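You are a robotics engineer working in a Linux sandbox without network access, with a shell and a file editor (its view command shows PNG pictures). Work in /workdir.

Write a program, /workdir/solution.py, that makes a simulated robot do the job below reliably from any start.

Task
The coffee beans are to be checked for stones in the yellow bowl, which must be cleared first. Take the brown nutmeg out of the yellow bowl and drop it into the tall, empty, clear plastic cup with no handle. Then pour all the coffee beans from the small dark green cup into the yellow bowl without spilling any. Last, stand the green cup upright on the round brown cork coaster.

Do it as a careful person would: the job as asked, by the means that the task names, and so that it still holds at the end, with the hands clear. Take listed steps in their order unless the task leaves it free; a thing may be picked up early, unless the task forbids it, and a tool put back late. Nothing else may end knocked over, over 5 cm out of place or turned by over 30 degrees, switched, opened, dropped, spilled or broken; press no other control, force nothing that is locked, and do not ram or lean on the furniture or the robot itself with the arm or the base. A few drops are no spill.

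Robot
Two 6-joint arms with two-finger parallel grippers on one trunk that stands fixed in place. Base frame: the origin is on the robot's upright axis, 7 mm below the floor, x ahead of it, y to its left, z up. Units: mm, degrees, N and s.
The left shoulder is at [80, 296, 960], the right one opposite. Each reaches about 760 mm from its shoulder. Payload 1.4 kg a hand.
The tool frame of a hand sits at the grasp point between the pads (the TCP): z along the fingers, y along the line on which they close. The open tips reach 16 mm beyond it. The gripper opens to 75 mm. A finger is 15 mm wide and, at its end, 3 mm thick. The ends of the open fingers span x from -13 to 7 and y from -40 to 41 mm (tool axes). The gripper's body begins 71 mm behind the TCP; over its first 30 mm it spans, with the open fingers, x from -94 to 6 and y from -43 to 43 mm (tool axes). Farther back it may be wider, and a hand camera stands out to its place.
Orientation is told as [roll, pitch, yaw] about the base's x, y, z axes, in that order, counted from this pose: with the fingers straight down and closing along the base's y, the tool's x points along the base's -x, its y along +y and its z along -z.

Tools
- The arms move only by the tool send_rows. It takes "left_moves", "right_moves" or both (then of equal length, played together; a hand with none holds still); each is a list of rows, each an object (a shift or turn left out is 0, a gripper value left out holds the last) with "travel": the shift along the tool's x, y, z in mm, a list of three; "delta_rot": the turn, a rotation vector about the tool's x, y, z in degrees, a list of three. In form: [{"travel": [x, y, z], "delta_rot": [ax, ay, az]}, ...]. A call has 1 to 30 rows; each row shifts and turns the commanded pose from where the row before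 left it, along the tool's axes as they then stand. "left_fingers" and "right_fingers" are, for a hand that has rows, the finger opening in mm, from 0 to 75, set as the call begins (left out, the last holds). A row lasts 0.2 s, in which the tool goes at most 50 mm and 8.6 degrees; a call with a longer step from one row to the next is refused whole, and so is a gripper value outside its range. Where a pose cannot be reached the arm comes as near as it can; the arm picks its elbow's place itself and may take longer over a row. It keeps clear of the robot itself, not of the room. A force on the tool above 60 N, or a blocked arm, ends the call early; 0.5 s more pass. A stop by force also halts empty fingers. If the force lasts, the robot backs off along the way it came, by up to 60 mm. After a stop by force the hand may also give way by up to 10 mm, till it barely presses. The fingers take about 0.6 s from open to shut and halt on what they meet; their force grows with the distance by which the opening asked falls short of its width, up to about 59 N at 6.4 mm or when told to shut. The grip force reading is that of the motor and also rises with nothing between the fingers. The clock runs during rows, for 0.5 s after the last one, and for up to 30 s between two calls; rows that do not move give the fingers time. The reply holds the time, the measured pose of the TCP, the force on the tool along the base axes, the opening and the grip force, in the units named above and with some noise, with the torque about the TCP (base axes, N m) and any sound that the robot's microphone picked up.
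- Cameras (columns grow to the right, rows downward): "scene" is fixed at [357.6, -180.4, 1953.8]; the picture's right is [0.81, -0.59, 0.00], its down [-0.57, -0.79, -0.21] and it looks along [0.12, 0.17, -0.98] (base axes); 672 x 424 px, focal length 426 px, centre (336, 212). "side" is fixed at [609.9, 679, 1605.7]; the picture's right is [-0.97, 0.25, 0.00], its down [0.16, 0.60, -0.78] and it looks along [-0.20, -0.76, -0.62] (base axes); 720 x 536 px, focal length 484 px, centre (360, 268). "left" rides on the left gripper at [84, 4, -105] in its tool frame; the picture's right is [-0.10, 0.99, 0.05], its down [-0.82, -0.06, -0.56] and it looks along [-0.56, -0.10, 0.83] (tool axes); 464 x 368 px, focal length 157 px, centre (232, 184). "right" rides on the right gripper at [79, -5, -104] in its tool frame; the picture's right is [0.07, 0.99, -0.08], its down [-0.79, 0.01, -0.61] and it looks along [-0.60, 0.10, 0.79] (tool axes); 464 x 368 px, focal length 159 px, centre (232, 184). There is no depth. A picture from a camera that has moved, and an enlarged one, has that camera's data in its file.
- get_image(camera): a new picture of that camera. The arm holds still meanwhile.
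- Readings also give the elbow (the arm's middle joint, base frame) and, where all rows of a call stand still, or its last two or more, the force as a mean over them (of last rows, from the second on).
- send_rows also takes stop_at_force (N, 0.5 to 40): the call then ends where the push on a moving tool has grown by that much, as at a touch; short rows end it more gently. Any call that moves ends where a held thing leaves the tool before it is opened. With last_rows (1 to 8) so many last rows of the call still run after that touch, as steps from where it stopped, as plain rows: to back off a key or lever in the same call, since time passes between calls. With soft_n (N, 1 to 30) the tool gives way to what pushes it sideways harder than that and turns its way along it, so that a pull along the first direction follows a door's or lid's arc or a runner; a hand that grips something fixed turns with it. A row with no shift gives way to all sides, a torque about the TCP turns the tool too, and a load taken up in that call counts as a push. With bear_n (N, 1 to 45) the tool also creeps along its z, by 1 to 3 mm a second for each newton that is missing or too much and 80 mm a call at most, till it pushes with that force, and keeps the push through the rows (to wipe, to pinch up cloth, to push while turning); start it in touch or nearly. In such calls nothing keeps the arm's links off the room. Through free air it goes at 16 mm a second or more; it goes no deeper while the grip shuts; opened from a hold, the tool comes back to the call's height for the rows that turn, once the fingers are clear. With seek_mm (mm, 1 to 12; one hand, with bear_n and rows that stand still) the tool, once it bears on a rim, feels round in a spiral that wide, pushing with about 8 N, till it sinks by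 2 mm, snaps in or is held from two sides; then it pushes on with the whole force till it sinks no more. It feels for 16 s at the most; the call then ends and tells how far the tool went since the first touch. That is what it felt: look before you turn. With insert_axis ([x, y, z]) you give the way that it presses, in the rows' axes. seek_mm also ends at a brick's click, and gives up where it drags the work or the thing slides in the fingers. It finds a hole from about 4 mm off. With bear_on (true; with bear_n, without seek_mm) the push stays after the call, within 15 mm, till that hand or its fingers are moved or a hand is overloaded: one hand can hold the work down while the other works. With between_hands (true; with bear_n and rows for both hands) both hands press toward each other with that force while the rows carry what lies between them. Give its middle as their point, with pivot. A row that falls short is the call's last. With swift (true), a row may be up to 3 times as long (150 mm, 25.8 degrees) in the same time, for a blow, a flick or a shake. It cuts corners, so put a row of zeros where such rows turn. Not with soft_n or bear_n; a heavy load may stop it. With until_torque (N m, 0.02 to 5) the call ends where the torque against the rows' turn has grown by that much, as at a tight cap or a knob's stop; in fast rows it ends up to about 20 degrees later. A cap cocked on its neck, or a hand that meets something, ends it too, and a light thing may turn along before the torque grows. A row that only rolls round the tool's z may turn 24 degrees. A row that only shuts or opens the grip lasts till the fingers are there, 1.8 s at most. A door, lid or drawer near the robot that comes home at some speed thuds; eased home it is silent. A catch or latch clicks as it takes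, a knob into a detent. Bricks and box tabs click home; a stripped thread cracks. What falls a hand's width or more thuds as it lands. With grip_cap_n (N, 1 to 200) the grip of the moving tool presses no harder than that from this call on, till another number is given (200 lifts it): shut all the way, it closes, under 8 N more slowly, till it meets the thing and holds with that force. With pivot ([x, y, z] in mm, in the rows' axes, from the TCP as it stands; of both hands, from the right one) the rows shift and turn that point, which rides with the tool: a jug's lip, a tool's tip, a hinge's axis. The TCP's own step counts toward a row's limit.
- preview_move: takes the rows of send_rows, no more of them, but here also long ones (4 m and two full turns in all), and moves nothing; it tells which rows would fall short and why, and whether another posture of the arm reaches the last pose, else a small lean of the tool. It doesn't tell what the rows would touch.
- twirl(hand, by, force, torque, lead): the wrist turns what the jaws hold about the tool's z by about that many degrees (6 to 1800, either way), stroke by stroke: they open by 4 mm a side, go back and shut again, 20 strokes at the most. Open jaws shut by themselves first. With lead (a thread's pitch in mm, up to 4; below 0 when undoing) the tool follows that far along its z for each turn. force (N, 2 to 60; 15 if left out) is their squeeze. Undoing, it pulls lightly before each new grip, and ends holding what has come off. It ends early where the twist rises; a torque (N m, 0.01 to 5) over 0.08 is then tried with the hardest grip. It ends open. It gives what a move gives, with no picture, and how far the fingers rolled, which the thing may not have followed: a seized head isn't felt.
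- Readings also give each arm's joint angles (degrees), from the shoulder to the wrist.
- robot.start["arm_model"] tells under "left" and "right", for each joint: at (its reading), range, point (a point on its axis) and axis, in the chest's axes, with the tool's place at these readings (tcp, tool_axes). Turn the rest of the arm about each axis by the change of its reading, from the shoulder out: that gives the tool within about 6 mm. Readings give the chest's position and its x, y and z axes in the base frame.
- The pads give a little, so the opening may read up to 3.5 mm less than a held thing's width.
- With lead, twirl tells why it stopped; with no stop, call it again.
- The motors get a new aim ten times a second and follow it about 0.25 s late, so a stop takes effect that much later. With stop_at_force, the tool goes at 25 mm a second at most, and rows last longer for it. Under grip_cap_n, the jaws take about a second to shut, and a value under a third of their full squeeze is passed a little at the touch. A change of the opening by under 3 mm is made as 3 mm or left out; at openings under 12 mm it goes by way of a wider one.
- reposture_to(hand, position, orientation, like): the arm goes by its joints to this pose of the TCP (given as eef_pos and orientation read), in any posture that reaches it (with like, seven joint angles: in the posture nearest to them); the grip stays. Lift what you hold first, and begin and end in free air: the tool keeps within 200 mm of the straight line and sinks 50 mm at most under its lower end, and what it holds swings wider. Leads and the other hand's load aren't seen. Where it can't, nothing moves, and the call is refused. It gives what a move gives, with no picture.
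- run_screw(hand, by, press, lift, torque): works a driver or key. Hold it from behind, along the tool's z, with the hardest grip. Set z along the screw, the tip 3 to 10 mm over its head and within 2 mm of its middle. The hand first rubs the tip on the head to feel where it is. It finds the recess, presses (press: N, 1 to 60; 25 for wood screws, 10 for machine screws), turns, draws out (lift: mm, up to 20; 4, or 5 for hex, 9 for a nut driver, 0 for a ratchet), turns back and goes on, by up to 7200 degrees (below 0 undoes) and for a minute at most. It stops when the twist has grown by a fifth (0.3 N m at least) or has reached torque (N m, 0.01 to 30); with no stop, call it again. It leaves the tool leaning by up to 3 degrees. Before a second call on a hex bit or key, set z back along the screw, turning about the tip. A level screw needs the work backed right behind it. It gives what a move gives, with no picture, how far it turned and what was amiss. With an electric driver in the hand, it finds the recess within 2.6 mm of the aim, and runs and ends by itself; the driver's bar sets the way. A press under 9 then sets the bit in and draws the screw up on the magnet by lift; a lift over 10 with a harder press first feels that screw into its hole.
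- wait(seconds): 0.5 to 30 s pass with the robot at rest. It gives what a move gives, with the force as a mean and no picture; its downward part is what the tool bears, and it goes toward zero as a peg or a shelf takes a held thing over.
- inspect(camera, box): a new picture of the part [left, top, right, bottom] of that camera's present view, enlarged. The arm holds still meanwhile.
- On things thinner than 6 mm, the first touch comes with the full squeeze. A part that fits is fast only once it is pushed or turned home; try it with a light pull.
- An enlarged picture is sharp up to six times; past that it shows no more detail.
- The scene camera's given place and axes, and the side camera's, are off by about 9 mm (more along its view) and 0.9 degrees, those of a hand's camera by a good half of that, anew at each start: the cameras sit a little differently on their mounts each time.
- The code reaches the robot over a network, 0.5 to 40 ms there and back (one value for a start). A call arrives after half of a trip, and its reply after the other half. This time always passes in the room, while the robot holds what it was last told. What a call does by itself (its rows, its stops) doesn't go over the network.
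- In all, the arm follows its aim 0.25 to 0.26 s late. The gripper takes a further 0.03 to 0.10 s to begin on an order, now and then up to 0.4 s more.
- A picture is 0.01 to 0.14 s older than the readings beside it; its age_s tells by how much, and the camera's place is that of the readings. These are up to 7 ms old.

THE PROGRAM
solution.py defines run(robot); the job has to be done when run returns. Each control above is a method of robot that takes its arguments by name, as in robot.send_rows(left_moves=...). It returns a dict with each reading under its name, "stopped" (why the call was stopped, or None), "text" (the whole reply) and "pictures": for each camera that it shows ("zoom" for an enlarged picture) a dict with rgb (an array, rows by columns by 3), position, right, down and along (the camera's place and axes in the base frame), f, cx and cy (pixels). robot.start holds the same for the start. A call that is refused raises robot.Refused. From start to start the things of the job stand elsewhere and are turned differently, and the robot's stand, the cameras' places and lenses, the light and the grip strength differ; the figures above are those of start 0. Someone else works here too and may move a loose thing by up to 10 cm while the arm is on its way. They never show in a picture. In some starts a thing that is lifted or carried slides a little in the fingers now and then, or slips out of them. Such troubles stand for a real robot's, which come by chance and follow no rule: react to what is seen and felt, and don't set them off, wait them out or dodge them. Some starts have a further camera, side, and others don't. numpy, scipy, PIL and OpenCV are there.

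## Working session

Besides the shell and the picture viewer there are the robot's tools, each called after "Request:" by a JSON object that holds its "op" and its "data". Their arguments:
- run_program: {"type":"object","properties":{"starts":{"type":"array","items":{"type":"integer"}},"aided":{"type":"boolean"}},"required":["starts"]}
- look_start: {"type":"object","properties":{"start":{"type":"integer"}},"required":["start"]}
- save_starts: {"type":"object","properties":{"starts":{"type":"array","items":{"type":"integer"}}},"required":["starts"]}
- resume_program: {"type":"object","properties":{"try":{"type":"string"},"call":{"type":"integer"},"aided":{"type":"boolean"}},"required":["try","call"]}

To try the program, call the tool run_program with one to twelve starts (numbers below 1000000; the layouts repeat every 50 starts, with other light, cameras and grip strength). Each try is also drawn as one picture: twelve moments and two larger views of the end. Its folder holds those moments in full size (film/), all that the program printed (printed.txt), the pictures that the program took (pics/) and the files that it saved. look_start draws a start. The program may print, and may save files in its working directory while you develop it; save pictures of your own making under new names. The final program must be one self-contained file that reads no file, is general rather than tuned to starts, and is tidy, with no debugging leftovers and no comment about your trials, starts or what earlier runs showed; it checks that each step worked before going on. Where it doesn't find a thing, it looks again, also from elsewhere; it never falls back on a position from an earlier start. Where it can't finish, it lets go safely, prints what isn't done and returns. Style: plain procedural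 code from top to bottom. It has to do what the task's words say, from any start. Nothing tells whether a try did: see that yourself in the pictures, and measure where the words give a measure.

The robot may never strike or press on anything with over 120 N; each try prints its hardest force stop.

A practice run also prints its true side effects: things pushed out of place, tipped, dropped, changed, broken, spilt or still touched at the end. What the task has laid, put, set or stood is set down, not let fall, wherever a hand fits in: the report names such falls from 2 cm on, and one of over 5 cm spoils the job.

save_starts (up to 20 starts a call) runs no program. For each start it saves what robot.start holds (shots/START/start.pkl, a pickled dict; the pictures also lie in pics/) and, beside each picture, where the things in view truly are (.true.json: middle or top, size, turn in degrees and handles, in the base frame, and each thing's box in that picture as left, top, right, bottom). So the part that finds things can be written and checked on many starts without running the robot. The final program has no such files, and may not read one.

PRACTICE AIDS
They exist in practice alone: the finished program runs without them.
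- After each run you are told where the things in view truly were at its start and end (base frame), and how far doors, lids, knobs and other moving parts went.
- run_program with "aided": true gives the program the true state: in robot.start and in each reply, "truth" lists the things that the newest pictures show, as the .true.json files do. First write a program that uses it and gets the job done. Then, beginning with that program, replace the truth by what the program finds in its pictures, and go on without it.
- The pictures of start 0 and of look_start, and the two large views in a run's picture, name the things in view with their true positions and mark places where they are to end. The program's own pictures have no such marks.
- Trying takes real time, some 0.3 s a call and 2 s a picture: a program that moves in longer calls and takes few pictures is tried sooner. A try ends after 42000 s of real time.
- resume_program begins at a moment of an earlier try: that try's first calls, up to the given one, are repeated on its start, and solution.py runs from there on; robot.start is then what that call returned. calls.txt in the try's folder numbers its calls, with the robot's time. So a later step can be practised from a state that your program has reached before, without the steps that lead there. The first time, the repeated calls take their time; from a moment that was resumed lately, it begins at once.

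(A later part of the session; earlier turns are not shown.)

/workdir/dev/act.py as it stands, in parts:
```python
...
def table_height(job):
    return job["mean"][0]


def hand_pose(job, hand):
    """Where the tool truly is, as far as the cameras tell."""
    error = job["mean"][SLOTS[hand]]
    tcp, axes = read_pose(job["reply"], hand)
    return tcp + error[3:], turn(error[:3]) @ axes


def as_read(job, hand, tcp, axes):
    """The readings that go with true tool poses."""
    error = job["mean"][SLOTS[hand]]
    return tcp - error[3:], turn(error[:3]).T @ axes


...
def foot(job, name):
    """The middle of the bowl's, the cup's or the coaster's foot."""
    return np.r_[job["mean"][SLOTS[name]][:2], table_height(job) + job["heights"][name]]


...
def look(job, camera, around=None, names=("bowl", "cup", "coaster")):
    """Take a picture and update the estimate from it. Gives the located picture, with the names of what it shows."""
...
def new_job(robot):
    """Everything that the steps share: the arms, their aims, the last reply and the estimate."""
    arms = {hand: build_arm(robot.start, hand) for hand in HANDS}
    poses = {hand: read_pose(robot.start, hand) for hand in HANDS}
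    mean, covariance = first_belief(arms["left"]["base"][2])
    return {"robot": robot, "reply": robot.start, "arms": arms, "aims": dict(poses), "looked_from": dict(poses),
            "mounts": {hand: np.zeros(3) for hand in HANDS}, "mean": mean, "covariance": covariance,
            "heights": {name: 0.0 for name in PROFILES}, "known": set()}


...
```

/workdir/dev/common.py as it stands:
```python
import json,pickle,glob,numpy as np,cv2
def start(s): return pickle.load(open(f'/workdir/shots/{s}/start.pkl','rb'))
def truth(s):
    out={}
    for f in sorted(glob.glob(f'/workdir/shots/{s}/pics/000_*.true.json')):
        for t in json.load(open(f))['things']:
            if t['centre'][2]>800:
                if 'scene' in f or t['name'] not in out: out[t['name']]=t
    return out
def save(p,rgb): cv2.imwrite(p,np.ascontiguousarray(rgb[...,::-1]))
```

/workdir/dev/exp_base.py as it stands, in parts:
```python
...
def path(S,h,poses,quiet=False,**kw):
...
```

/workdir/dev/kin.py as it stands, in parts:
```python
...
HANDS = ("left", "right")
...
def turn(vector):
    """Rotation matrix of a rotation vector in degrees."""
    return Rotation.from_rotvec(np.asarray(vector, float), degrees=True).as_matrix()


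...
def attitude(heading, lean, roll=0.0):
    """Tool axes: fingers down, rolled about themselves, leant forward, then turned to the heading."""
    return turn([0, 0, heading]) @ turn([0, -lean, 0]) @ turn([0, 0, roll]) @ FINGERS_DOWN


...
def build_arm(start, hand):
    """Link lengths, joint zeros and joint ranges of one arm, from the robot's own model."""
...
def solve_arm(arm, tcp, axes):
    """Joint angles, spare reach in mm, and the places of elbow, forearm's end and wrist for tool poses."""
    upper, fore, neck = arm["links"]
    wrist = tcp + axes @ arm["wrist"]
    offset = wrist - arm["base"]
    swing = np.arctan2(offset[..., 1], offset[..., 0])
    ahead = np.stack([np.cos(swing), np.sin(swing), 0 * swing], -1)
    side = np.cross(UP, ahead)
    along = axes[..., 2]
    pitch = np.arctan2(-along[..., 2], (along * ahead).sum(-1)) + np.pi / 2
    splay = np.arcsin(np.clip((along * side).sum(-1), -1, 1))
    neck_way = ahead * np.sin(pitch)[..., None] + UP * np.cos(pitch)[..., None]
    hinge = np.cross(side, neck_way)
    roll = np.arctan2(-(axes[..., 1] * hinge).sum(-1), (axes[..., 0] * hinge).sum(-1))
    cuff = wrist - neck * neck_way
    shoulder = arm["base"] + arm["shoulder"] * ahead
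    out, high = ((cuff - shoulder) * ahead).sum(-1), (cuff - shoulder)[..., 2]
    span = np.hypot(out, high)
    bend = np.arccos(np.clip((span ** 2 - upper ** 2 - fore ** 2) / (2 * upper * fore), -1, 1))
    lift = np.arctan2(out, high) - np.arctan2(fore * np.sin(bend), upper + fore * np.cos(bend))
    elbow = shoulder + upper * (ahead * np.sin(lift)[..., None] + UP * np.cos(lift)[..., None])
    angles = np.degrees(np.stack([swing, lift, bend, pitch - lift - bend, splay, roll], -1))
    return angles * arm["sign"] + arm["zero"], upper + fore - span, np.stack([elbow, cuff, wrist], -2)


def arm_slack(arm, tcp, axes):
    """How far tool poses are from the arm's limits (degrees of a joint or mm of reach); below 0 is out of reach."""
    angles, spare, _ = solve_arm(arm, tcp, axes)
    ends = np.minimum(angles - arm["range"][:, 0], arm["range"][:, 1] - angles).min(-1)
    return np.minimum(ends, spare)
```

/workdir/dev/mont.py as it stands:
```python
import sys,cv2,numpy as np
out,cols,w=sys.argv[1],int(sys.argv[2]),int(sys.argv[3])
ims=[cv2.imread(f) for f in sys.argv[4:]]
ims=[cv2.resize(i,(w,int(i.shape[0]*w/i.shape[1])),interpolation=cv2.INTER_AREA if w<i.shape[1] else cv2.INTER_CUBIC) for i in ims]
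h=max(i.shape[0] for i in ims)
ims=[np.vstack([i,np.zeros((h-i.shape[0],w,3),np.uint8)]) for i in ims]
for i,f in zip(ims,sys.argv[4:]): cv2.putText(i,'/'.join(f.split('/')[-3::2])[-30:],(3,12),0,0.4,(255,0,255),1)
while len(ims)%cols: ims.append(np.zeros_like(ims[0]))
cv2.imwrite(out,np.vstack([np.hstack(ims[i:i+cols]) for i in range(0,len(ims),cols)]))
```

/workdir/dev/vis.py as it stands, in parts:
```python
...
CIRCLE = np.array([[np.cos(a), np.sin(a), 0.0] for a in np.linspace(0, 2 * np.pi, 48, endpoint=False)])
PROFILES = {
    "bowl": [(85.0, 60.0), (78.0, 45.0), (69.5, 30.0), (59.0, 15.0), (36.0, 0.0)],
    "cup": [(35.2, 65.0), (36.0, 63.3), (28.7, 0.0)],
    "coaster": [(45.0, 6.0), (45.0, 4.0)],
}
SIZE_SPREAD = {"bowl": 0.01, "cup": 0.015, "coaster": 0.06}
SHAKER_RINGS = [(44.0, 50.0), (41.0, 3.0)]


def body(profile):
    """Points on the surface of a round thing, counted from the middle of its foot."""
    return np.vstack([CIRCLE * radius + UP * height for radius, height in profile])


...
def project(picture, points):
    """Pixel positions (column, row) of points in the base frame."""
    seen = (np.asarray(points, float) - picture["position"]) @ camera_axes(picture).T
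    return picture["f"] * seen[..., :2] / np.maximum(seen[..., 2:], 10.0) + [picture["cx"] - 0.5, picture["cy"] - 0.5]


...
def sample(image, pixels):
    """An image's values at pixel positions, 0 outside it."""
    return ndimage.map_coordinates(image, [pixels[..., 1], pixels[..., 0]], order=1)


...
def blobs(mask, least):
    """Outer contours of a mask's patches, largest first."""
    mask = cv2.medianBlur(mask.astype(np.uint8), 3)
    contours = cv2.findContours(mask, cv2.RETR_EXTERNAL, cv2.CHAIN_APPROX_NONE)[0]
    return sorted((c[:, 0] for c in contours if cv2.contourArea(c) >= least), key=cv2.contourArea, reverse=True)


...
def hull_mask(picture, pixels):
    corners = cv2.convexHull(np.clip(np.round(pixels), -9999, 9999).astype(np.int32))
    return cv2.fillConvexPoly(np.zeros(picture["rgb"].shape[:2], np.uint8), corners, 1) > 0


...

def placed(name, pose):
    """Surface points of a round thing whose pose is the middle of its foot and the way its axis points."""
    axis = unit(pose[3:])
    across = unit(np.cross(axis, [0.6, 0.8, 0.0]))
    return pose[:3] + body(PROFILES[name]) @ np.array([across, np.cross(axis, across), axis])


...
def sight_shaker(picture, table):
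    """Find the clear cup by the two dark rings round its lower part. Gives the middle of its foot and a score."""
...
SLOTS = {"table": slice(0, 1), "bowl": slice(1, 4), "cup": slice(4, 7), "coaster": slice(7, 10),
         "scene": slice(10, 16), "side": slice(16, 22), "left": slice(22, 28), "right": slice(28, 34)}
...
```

```bash
cd /workdir/dev; cut -c1-230 ../runs/006_start13/log.txt | head -85; P=../runs/006_start13/pics; python3 mont.py m.png 4 480 $(ls $P/*zoom.png | tail -10) $(ls $P/*left.png | tail -2)
```

```text
#1 LOOK scene bowl(0.99)[15.3  1.4]x1.004 cup(0.84)[16.6  0.9]x0.998 coaster(0.97)[17.5  1.9]x1.026 z 883.6 err [ 0.7  0.5 -0.  -0.  -0.1 -6.8] [20]
#2 l t3.2 n12 [ 272  300 1100] e [2.1 0.1 0.2] q [  0 -22  95  79  90   0] F [1 0 1] w 75.0 0.1    cup[551 158 905]/0
#3 l t4.7 n2 [ 272  300 1100] e [ 1.6 -0.2 -0.3] q [  0 -22  95  80  90   0] F [0 0 1] w 0.0 39.6 {'left_fingers': 0, 'grip_cap_n': 200}   cup[551 158 905]/0
#5 l t6.1 n2 [ 270  300 1100] e [ 0.3  0.1 -0.4] q [  0 -22  95  80  90   0] F [ 2 -1  2] w 75.0 0.1 {'left_fingers': 75, 'grip_cap_n': 200}   cup[551 158 905]/0
  == calibrate_mount (left) -> False 0.0s
[0. 0. 0.]
#7 r t9.1 n12 [ 274 -300 1103] e [ 4.2 -0.3  3. ] q [  0 -21  94  80  90   0] F [ 3 -1  3] w 75.0 0.1    cup[551 158 905]/0
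#8 r t10.4 n2 [ 274 -301 1102] e [ 3.5 -0.9  2.2] q [  0 -21  94  80  90   0] F [ 1 -1  1] w 0.0 37.9 {'right_fingers': 0, 'grip_cap_n': 200}   cup[551 158 905]/0
#10 r t12.0 n2 [ 272 -300 1102] e [ 1.9 -0.6  1.9] q [  0 -21  94  80  90   0] F [ 0 -1  0] w 74.9 0.0 {'right_fingers': 75, 'grip_cap_n': 200}   cup[551 158 905]/0
  == calibrate_mount (right) -> True 0.1s
[-0.3  1.2 -8.3]
#12 LOOK scene bowl(0.99)[9.5 7.2]x1.004 cup(0.85)[12.   6.6]x0.997 coaster(0.97)[12.7  7.8]x1.027 z 883.5 err [ 1.1  0.8 -0.  -0.  -0.1 -6.6] [16]
#13 LOOK right bowl(0.82)[12.4 10. ]x1.007 cup(0.91)[15.4  9. ]x0.991 coaster(0.76)[14.8 11.1]x1.030 z 880.2 err [-0.2 -1.5 -1.9 -2.  -1.   5.2] [29, 29, 29, 29, 28]
#14 LOOK left bowl(0.84)[11.5  3.7]x1.003 cup(0.69)[13.9  3.7]x0.987 coaster(0.98)[13.2  6.5]x1.025 z 875.4 err [ 0.1  4.   0.1  0.1  9.7 11. ] [35, 32, 35, 34, 29]
#15 l t15.5 n10 [ 494  174 1006] e [1.1 2.8 5. ] q [ 17   0 117   3  92   0] F [-1  1  2] w 75.0 0.0    cup[551 158 905]/0
#16 l t16.3 n1 [ 493  171 1001] e [0.4 1.7 4.8] q [ 17   1 117   3  92   0] F [0 0 2] w 75.0 0.1    cup[551 158 905]/0
  == settle (left,[ 493.5  181.2 1011.4],arr) -> 1.06 0.0s
#17 LOOK left bowl(0.71)[ 21.  -12.9]x1.002 cup(0.83)[11.3  2.1]x0.985 coaster(0.98)[11.5  2.9]x1.018 z 878.6 err [ 0.6  3.5  0.4  5.  10.7 -6.9] [51, 33, 42, 49, 33]
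   cup in tool [19.4 -4.9 95.2]
#18 l t17.4 n2 [491 170 962] e [0.4 1.6 5.3] q [ 18   3 124  -7  92   0] F [2 0 3] w 75.0 0.0    cup[551 158 905]/0
#19 l t18.2 n1 [491 168 957] e [0.5 1.8 4.8] q [ 18   4 125  -8  92   0] F [0 1 3] w 75.0 0.0    cup[551 158 905]/0
  == settle (left,[495.8 178.7 949.6],arr) -> 0.80 0.0s
#20 LOOK left cup(1.02)[12.   2.5]x0.982 coaster(1.01)[13.1  3.9]x1.023 z 878.3 err [ 0.7  3.8  0.4  4.1 11.1 -6.1] [25, 25, 24, 24]
   cup in tool [-18.1  -0.4  73.3]
#21 LOOK left cup(0.76)[9.1 2.6]x0.989 z 878.2 err [ 0.7  4.3  0.3  5.5 10.5 -7.3] [20]
   cup in tool [-17.1  -0.7  68.8]
#22 l t19.2 n1 [488 168 953] e [-0.1  1.   1.1] q [ 18   4 126  -8  92   0] F [3 0 2] w 75.0 0.0    cup[551 158 905]/0
#23 l t19.9 n1 [488 168 953] e [-0.   0.5 -1.7] q [ 18   4 126  -8  92   0] F [ 2  0 -2] w 75.0 0.1    cup[551 158 905]/0
#24 l t20.7 n1 [488 169 952] e [-0.5  0.7 -5.5] q [ 18   4 126  -8  92   0] F [ 0  0 -3] w 75.0 0.1    cup[551 158 905]/0
#25 l t21.4 n1 [488 169 954] e [-1.   0.8 -7.2] q [ 18   4 125  -7  92   0] F [-3  0 -4] w 75.0 0.0    cup[551 158 905]/0
  == settle (left,[493.6 179.2 949.2],arr) -> 2.68 0.0s
   cup in tool [-22.6  -0.   69.5]
#26 l t22.9 n5 [515 160 931] e [-4.6  0.5 -0.3] q [ 18  12 121 -12  92   0] F [-4  2  1] w 75.0 0.1    cup[551 158 905]/0
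#27 l t23.7 n1 [520 160 933] e [-3.6  0.3  0.9] q [ 18  13 120 -12  92   0] F [-3  0 -1] w 75.0 0.0    cup[551 158 905]/0
  == settle (left,[525.4 170.3 924.2],arr) -> 1.19 0.0s
#28 LOOK left bowl(0.65)[  85.1 -125.5]x1.004 cup(0.70)[8.1 6.1]x0.971 coaster(1.06)[11.8  5.2]x1.022 z 878.4 err [ 2.2  5.4  1.8  7.1  6.8 -8. ] [446, 109, 425, 441, 104]
   cup in tool [-18.7   5.5  25.7]
#29 LOOK left cup(0.63)[7.2 4. ]x0.970 z 878.5 err [ 2.2  5.3  1.8  7.3  7.3 -7.3] [9]
   cup in tool [-17.9   2.7  25.7]
#30 l t24.7 n1 [521 162 931] e [ 0.3 -1.2  0.3] q [ 16  12 122 -15  89   0] F [ 2 -2  1] w 75.0 0.0    cup[551 158 905]/0
#31 l t25.4 n1 [516 164 926] e [-0.4 -1.1 -5. ] q [ 16  12 123 -16  88   0] F [ 3 -2  0] w 75.0 0.1    cup[551 158 905]/0
#32 l t26.2 n1 [517 164 931] e [ 0.  -1.2 -4.8] q [ 16  12 123 -16  88   0] F [ 2 -1 -2] w 75.0 0.2    cup[551 158 905]/0
  == settle (left,[523.5 171.6 924.5],arr) -> 1.01 0.0s
   cup in tool [-21.2   0.1  28.5]
#33 l t27.5 n4 [545 156 934] e [-2.3  0.7  2.1] q [ 16  17 117 -15  88   0] F [-5  0  0] w 75.0 0.0    cup[551 158 905]/0
#34 l t28.3 n1 [547 156 932] e [-1.9  0.3  1.7] q [ 16  18 116 -15  88   0] F [-5  1  1] w 75.0 0.0    cup[551 158 905]/0
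  == settle (left,[554.3 163.1 924.5],arr) -> 0.31 0.0s
#35 LOOK left bowl(0.58)[ 44.3 -66.3]x1.011 cup(0.81)[7.  3.8]x0.956 coaster(0.92)[10.9  2.8]x1.012 z 879.2 err [ 2.2  5.9  1.5  8.5  6.8 -9. ] [234, 167, 234, 233, 166]
   cup in tool [-3.5  0.2  0.6]
#36 LOOK left cup(0.74)[7.3 4.5]x0.956 z 879.2 err [ 2.2  5.9  1.5  8.6  6.6 -9.1] [6]
   cup in tool [-3.5  1.1  0.6]
#37 l t29.4 n1 [547 157 932] e [-0.7  0.7  0. ] q [ 16  18 116 -15  89   0] F [ 2 -1  0] w 75.0 0.0    cup[551 158 905]/0
#38 l t30.1 n1 [547 156 932] e [ 0.  -0.6 -1.5] q [ 16  18 116 -15  89   0] F [ 3 -1 -1] w 75.0 0.0    cup[551 158 905]/0
#39 l t30.8 n1 [547 157 932] e [ 0.8 -0.6 -3. ] q [ 16  18 116 -15  89   0] F [ 3 -1 -1] w 75.0 0.1    cup[551 158 905]/0
#40 l t31.6 n1 [547 157 934] e [ 1.4 -0.6 -3.1] q [ 16  17 116 -15  89   0] F [ 3 -1 -1] w 75.0 0.1    cup[551 158 905]/0
  == settle (left,[554.4 163.5 925.2],arr) -> 0.96 0.0s
   cup in tool [-2.2 -0.3  2.4]
#42 l t33.5 n5 [547 157 934] e [ 1.3 -0.5 -3.1] q [ 16  17 116 -15  89   0] F [ 4 -1  0] w 67.6 21.7 {'left_fingers': 0, 'grip_cap_n': 25}   cup[552 159 905]/1
#45 l t35.2 n5 [542 158 987] e [ -5.1   0.8 -16.5] q [ 16  12 107   1  89   0] F [ 0 -1 -4] w 67.6 21.5    cup[546 160 958]/3
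yaw -120.0 [np.float64(-267.96195915749126), np.float64(-211.28880273409834), np.float64(-144.11590080023984), np.float64(-72.4764894312508), np.float64(-8.51002819168697), np.float64(-9.944579849119677), np.float64(-11.6318120434
#47 l t37.8 n10 [ 613  -17 1025] e [-2.5  5.1 -3.6] q [29 43 54 23 87 -3] F [-10   6  -6] w 67.6 21.3    cup[619 -10 996]/1
#48 l t39.5 n28 [ 630  -18 1024] e [-22.7  63.8 -40.9] q [ 28  60  21  45  78 -27] F [-5  2 -2] w 67.6 21.5   ['left hand out of reach, approached as far as the arm can: row 6 (row 6: the arm is stretched; short by 4.0 mm and 2.0 
#49 l t42.3 n16 [ 646  -71 1055] e [ -2.1   8.9 -15.4] q [  26   64   18   41   51 -103] F [-1  1 -2] w 67.6 20.8   ['left hand out of reach, approached as far as the arm can: row 11 (row 11: the arm is stretched; short by 4.0 mm 
#51 l t43.5 n7 [ 646  -80 1053] e [  2.6  -1.2 -20.3] q [  26   61   28   33   47 -117] F [10 -7  0] w 67.6 21.2   ['left hand out of reach, approached as far as the arm can: row 3 (row 3: joint 6 at its end (1 is at the shoulder)
#53 l t44.2 n6 [ 644  -82 1049] e [  5.1  -5.2 -26.7] q [  26   57   37   26   47 -117] F [10 -5  0] w 67.6 21.3   ['left hand out of reach, approached as far as the arm can: row 1 (row 1: joint 6 at its end (1 is at the shoulder)
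#55 l t45.2 n6 [ 642  -83 1060] e [  8.   -8.1 -17.5] q [  26   52   51   11   47 -117] F [ 9 -5  1] w 67.6 20.6   ['left hand out of reach, approached as far as the arm can: row 2 (row 2: joint 6 at its end (1 is at the shoulder)
#57 l t46.2 n6 [ 639  -81 1063] e [ 10.3  -8.3 -15.7] q [  26   49   62   -5   47 -118] F [ 8 -4  0] w 67.6 20.4   ['left hand out of reach, approached as far as the arm can: row 2 (row 2: joint 6 at its end (1 is at the shoulder)
#59 l t47.2 n7 [ 636  -80 1068] e [ 12.5  -8.7 -10.9] q [  26   48   68  -15   47 -118] F [ 7 -4 -1] w 67.6 20.9   ['left hand out of reach, approached as far as the arm can: row 2 (row 2: joint 6 at its end (1 is at the shoulder)
#61 l t48.2 n7 [ 633  -77 1073] e [15.3 -7.7 -5.6] q [  26   48   72  -26   47 -118] F [ 6 -3 -2] w 67.6 20.9   ['left hand out of reach, approached as far as the arm can: row 2 (row 2: joint 6 at its end (1 is at the shoulder); s
#63 l t49.0 n30 [ 630  -75 1082] e [ -6.5 -50.4  52.9] q [  26   48   74  -33   46 -117] F [-2  0  0] w 67.6 21.0   ['left hand out of reach, approached as far as the arm can: row 1 (row 1: joint 6 at its end (1 is at the shoulder
Traceback (most recent call last):
  File "solution.py", line 649, in run
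    _run(proxy)
    ~~~~^^^^^^^
  File "solution.py", line 592, in run
    follow(job,h,[pose(t,y0+(best-y0)*min(t,70)/70,Z) for t in np.arange(124,-1,-4)])
    ~~~~~~^^^^^^^^^^^^^^^^^^^^^^^^^^^^^^^^^^^^^^^^^^^^^^^^^^^^^^^^^^^^^^^^^^^^^^^^^^^
  File "solution.py", line 393, in follow
    return send(job, hand, [as_read(job, hand, *pose) for pose in poses], **options)
  File "solution.py", line 384, in send
    reply = job["reply"] = job["robot"].send_rows(**{hand + "_moves": rows}, **options)
                           ~~~~~~~~~~~~~~~~~~~~~~^^^^^^^^^^^^^^^^^^^^^^^^^^^^^^^^^^^^^^
  File "solution.py", line 608, in call
    r = getattr(robot, name)(**kw); _L["n"] += 1
```

View /workdir/dev/m.png

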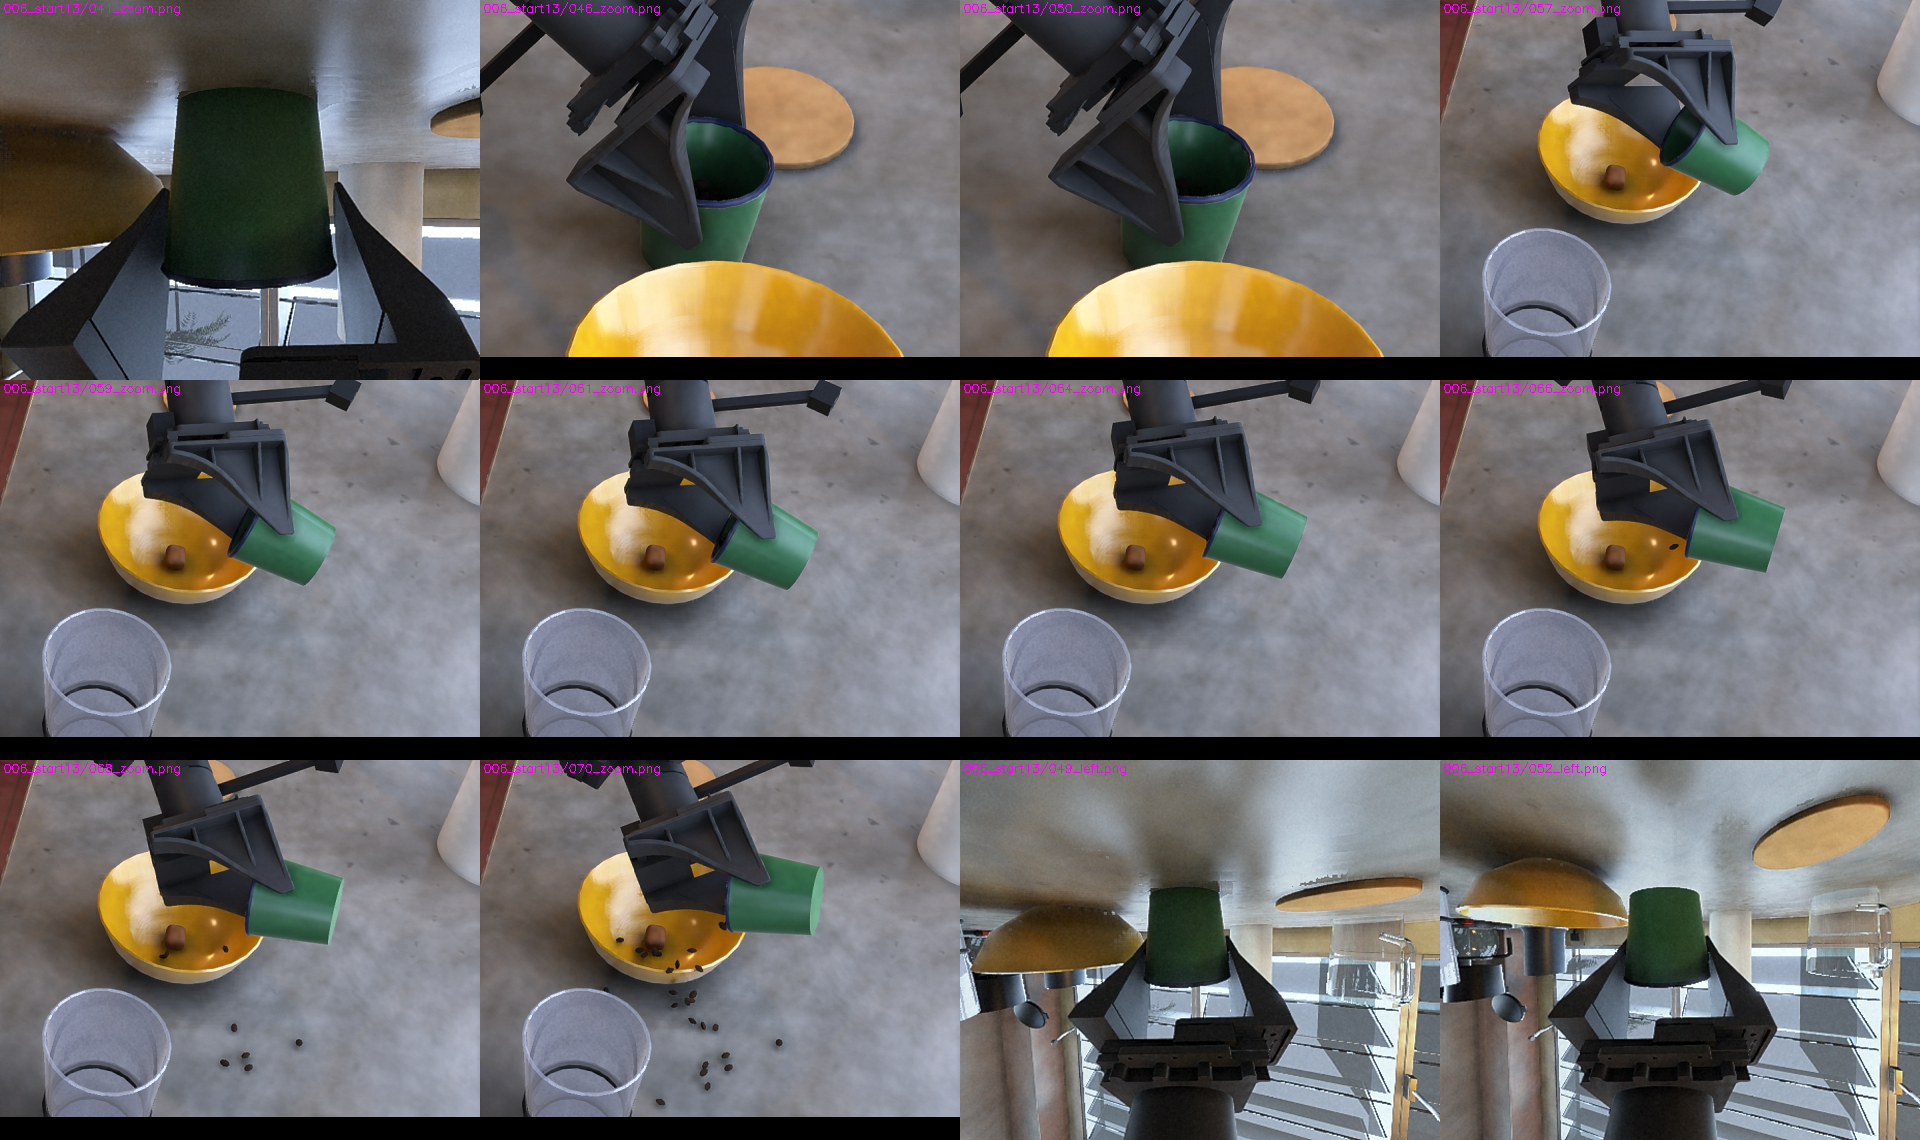

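```bash
cd /workdir/dev; grep -o "^#[0-9]* \|cup\[.*" ../runs/006_start13/log.txt | tail -18 | tr '\n' ' '; python3 - <<'E'
s=open('kin.py').read()
s=s.replace('''def arm_slack(''','''def tool_pose(arm, angles):
    """Tool poses for rows of joint angles; the inverse of solve_arm."""
    swing, lift, bend, tip, splay, roll = np.radians((np.atleast_2d(angles) - arm["zero"]) * arm["sign"]).T
    slopes = np.cumsum([lift, bend, tip], 0).T
    out, high = arm["shoulder"] + np.sin(slopes) @ arm["links"], np.cos(slopes) @ arm["links"]
    wrist = arm["base"] + np.stack([out * np.cos(swing), out * np.sin(swing), high], -1)
    neck = Rotation.from_euler("ZY", np.stack([swing, slopes[:, 2]], -1))
    axes = (neck * Rotation.from_euler("XZ", np.stack([-splay, roll], -1))).as_matrix()
    return wrist - axes @ arm["wrist"], axes


def arm_slack(''')
open('kin.py','w').write(s)
E
cat > plan.py <<'E'


# ---------------------------------------------------------------- keeping clear of things

def hand_balls(width):
    """The gripper and its camera as balls: x, y, z in tool axes, and radius."""
    half = width / 2
    finger = [(1, half + 1, 11, 6), (-3, half + 4, -20, 10), (-33, half + 4, -27, 10)]
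    finger += [(x, half + 16, -52, 9) for x in (-2, -30, -58, -85)]
    slide = [(x, y, -75, 13) for x in (-82, -44, -6) for y in (-31, 0, 31)] + [(-76, 0, -92, 16)]
    motor = [(-44, 0, z, 32) for z in (-105, -135)]
    camera = [(x, 0, -112, 9) for x in (0, 20, 40, 60)] + [(90, 0, -113, 18)]
    return np.array(finger + [(x, -y, z, r) for x, y, z, r in finger] + slide + motor + camera, float)


def cup_balls(held):
    """The held cup's rim, waist and foot as balls in tool axes; held is its pose in tool axes."""
    points = placed([(34.0, 63.0), (30.5, 32.0), (27.0, 2.0)], held)[::4]
    return np.c_[points, np.full(len(points), 2.0)]


def robot_balls(job, hand, tcp, axes, balls):
    """Middles and radii of the tool's balls and of the wrist and forearm, for true tool poses."""
    joints = solve_arm(job["arms"][hand], *as_read(job, hand, tcp, axes))[2] + job["mean"][SLOTS[hand]][3:]
    elbow, cuff, wrist, motor = np.moveaxis(joints, -2, 0)
    arm = np.stack([wrist, motor, cuff, 0.7 * cuff + 0.3 * elbow, 0.35 * cuff + 0.65 * elbow, elbow], -2)
    tool = tcp[..., None, :] + balls[:, :3] @ np.swapaxes(axes, -1, -2)
    return np.concatenate([tool, arm], -2), np.r_[balls[:, 3], 40, 42, 48, 48, 48, 48]


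def rise_over(gap, radii, top):
    """How high balls must be to clear an edge that is top high and gap away to the side."""
    return np.where(gap < radii, top + np.sqrt(np.maximum(radii ** 2 - np.maximum(gap, 0) ** 2, 0)), 0)


def lift_needed(job, middles, radii, margin, ignore=()):
    """By how much sets of balls must rise to keep the margin from the things; below 0 they are clear."""
    def away(point):
        return np.linalg.norm(middles[..., :2] - point[:2], axis=-1)

    padded = radii + margin
    least = np.broadcast_to(radii + min(margin, 5), middles.shape[:-1])
    rim, top = PROFILES["bowl"][0]
    out = away(foot(job, "bowl"))
    wall_radii, wall_heights = np.array(PROFILES["bowl"][::-1]).T
    inside = np.interp(out + 0.7 * padded, wall_radii - BOWL_FLOOR, np.maximum(wall_heights, BOWL_FLOOR)) + 0.7 * padded
    least = np.maximum(least, np.maximum(inside * (out < rim), rise_over(np.abs(out - rim), padded, top + 1)))
    posts = {"shaker": (job["shaker"], *SHAKER_TOP), "cup": (foot(job, "cup"), 36.0, 65.0 + job["heights"]["cup"]),
             "coaster": (foot(job, "coaster"), 48.0, COASTER_TOP - margin + min(margin, 5))}
    for name, (middle, radius, top) in posts.items():
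        if name not in ignore and middle is not None:
            least = np.maximum(least, rise_over(away(middle) - radius, padded, top))
    cells = np.clip(np.round((middles[..., :2] - MAP_CELLS[0, 0]) / MAP_STEP).astype(int), 0, np.array(MAP_CELLS.shape[:2]) - 1)
    for top, gaps in job["clutter"]:
        least = np.maximum(least, rise_over(gaps[cells[..., 0], cells[..., 1]], padded, top))
    return (least + table_height(job) - middles[..., 2]).max(-1)


def clearance(job, hand, tcp, axes, balls, ignore=()):
    """The widest of some margins that each pose keeps from the things; below 0 it touches one."""
    middles, radii = robot_balls(job, hand, tcp, axes, balls)
    result = np.full(tcp.shape[:-1], -20.0)
    for margin in (-6, 0, 6, 12, 20, 30):
        result[lift_needed(job, middles, radii, margin, ignore) <= 0] = margin
    return result


def map_clutter(job, picture):
    """For some heights, how far each cell of the counter is from anything else that may stand that high."""
    table = table_height(job)
    _, strength, light = np.moveaxis(picture["hsv"], -1, 0)
    level = np.log(light + 0.05)
    edges = np.hypot(cv2.Sobel(level, -1, 1, 0), cv2.Sobel(level, -1, 0, 1)) > 0.36
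    bare = (strength < 0.3) & (light > 0.24) & ~edges
    known = [foot(job, name) + body(np.add(profile, [14, 0])) for name, profile in PROFILES.items()]
    if job["shaker"] is not None:
        known.append(job["shaker"] + body(np.add(SHAKER_RINGS + [SHAKER_TOP], [16, 0])))
    for hand in HANDS:
        middles, radii = robot_balls(job, hand, *hand_pose(job, hand), hand_balls(75))
        known.append((middles[:, None] + CIRCLE[::4] * (radii[:, None, None] + 35)).reshape(-1, 3))
    known = np.any([hull_mask(picture, project(picture, points)) for points in known], 0)
    per_mm = picture["f"] / (picture["position"][2] - table)
    other = np.zeros(bare.shape, np.uint8)
    for contour in blobs(~bare & ~known, 0):
        if np.ptp(contour, axis=0).max() > 32 * per_mm:
            other |= hull_mask(picture, contour) & ~bare & ~known
    other = cv2.morphologyEx(other, cv2.MORPH_CLOSE, cv2.getStructuringElement(cv2.MORPH_ELLIPSE, (int(60 * per_mm) | 1,) * 2))

    def at(mask, height):
        points = np.dstack([MAP_CELLS, np.full(MAP_CELLS.shape[:2], table + height)])
        return sample(mask.astype(np.float32), project(picture, points)) > 0.5

    # The counter's front edge is the straight line that best parts bare counter from what is nearer the robot.
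    votes = np.where(at(bare, 0), -1, at(~bare & ~known, 0)) * (MAP_CELLS[..., 1] > foot(job, "bowl")[1] - 200)
    fronts = [MAP_CELLS @ [1, slope] < x for slope in np.arange(-0.2, 0.21, 0.025) for x in range(240, 560, 10)]
    standing = ~ndimage.binary_dilation(max(fronts, key=lambda front: votes[front].sum()), iterations=3)
    layers = []
    for height in (10, 40, 70, 100, 130, 190):
        standing &= at(other, height)
        if standing.any():
            layers.append((height + (30 if height < 130 else 60), ndimage.distance_transform_edt(~standing) * MAP_STEP))
    return layers
E
python3 - <<'E'
s=open('vis.py').read()
s=s.replace("def placed(name, pose):","def placed(profile, pose):").replace("body(PROFILES[name]) @ np.array([across","body(profile) @ np.array([across").replace("placed(name, pose","placed(PROFILES[name], pose")
s=s.replace('''SHAKER_RINGS = [(44.0, 50.0), (41.0, 3.0)]
''','''SHAKER_RINGS = [(44.0, 50.0), (41.0, 3.0)]
SHAKER_TOP = (50.0, 151.0)
BOWL_FLOOR = 4.0
COASTER_TOP = 6.0
MAP_STEP = 8.0
MAP_CELLS = np.stack(np.meshgrid(np.arange(200, 1000, MAP_STEP), np.arange(-760, 760, MAP_STEP), indexing="ij"), -1)
''')
open('vis.py','w').write(s)
s=open('kin.py').read()
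s=s.replace("np.stack([elbow, cuff, wrist], -2)","np.stack([elbow, cuff, wrist, wrist - 52 * hinge], -2)").replace("the places of elbow, forearm's end and wrist for","the places of elbow, forearm's end, wrist and wrist motor for")
open('kin.py','w').write(s)
s=open('act.py').read()
s=s.replace('"known": set()}','"known": set(), "shaker": None, "clutter": []}')
open('act.py','w').write(s)
E
cat > off.py <<'E'
from common import *
import time,sys,types,os
for f in ('kin.py','vis.py','act.py','plan.py','steps.py'):
    if os.path.exists(f): exec(compile(open(f).read(),f,'exec'))
np.set_printoptions(precision=1,suppress=True,linewidth=220)
NM={'bowl':'yellow bowl','cup':'coffee bean cup','coaster':'coaster'}
def room(s):
    T=truth(s);b=np.array(T['yellow bowl']['centre']);R=turn([0,0,T['yellow bowl']['yaw']+86])
    return {n:((b+R@(np.array(p+(0,))-[557,-72,0]))[:2],r,h) for n,p,r,h in[('tin',(519,497),45,90),('jug',(716,478),52,150),('handle',(640,473),15,130),('roll',(884,289),58,240),('frother',(812,-419),60,150)]}
def scene_job(s):
    d=start(s);job=new_job(types.SimpleNamespace(start=d,get_image=lambda camera:d))
    p=look(job,'scene');job['shaker']=sight_shaker(p,table_height(job))[0];job['clutter']=map_clutter(job,p)
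    return job,p
E
cat > t3.py <<'E'
exec(open('off.py').read())
a=build_arm(start(0),'left');q=np.array([20,30,80,-40,50,100.]);p,R=tool_pose(a,q);print(solve_arm(a,p[0],R[0])[0], solve_arm(a,np.array([400,300,900.]),attitude(0,0))[2])
ims=[]
for s in [0,2,4,5,6,8,10,18,22,28,31,35,38,39,40,47,49,57]:
    t=time.time();job,p=scene_job(s)
    G=np.stack(np.meshgrid(np.arange(200,1000,4.),np.arange(-760,760,4.),indexing='ij'),-1)-2
    u=project(p,np.dstack([G,0*G[...,0]+table_height(job)])).astype(np.float32);im=cv2.remap(p['rgb'],u[...,0],u[...,1],1)
    for (top,g),c in zip(job['clutter'],[(0,0,255),None,(0,255,0),None,(255,0,255),None]):
        if c: cv2.drawContours(im,cv2.findContours(cv2.resize((g==0).astype(np.uint8),None,fx=2,fy=2,interpolation=0),cv2.RETR_LIST,1)[0],-1,c,1)
    cv2.putText(im,str(s),(3,12),0,.5,(255,255,0));ims.append(im)
print(time.time()-t)
save('m.png',cv2.resize(np.vstack([np.hstack(ims[i:i+3]) for i in range(0,18,3)]),None,fx=1.2,fy=1.2))
E
python3 t3.py
```

```text
#48  cup[622 -15 995]/15 #49  cup[ 647  -76 1029]/65 #51  cup[ 652  -87 1028]/76 #53  cup[ 656  -87 1025]/78 #55  cup[ 662  -86 1037]/85 #57  cup[ 661  -86 1041]/92 #59  cup[ 659  -85 1048]/98 #61  cup[ 658  -83 1054]/104 #63  cup[ 656  -81 1066]/109 [ 20.  30.  80. -40.  50. 100.] [[ 198.   300.  1196.2]
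 [ 444.   300.  1140.3]
 [ 444.   300.  1066.3]
 [ 496.   300.  1066.3]]
0.3680839538574219
```

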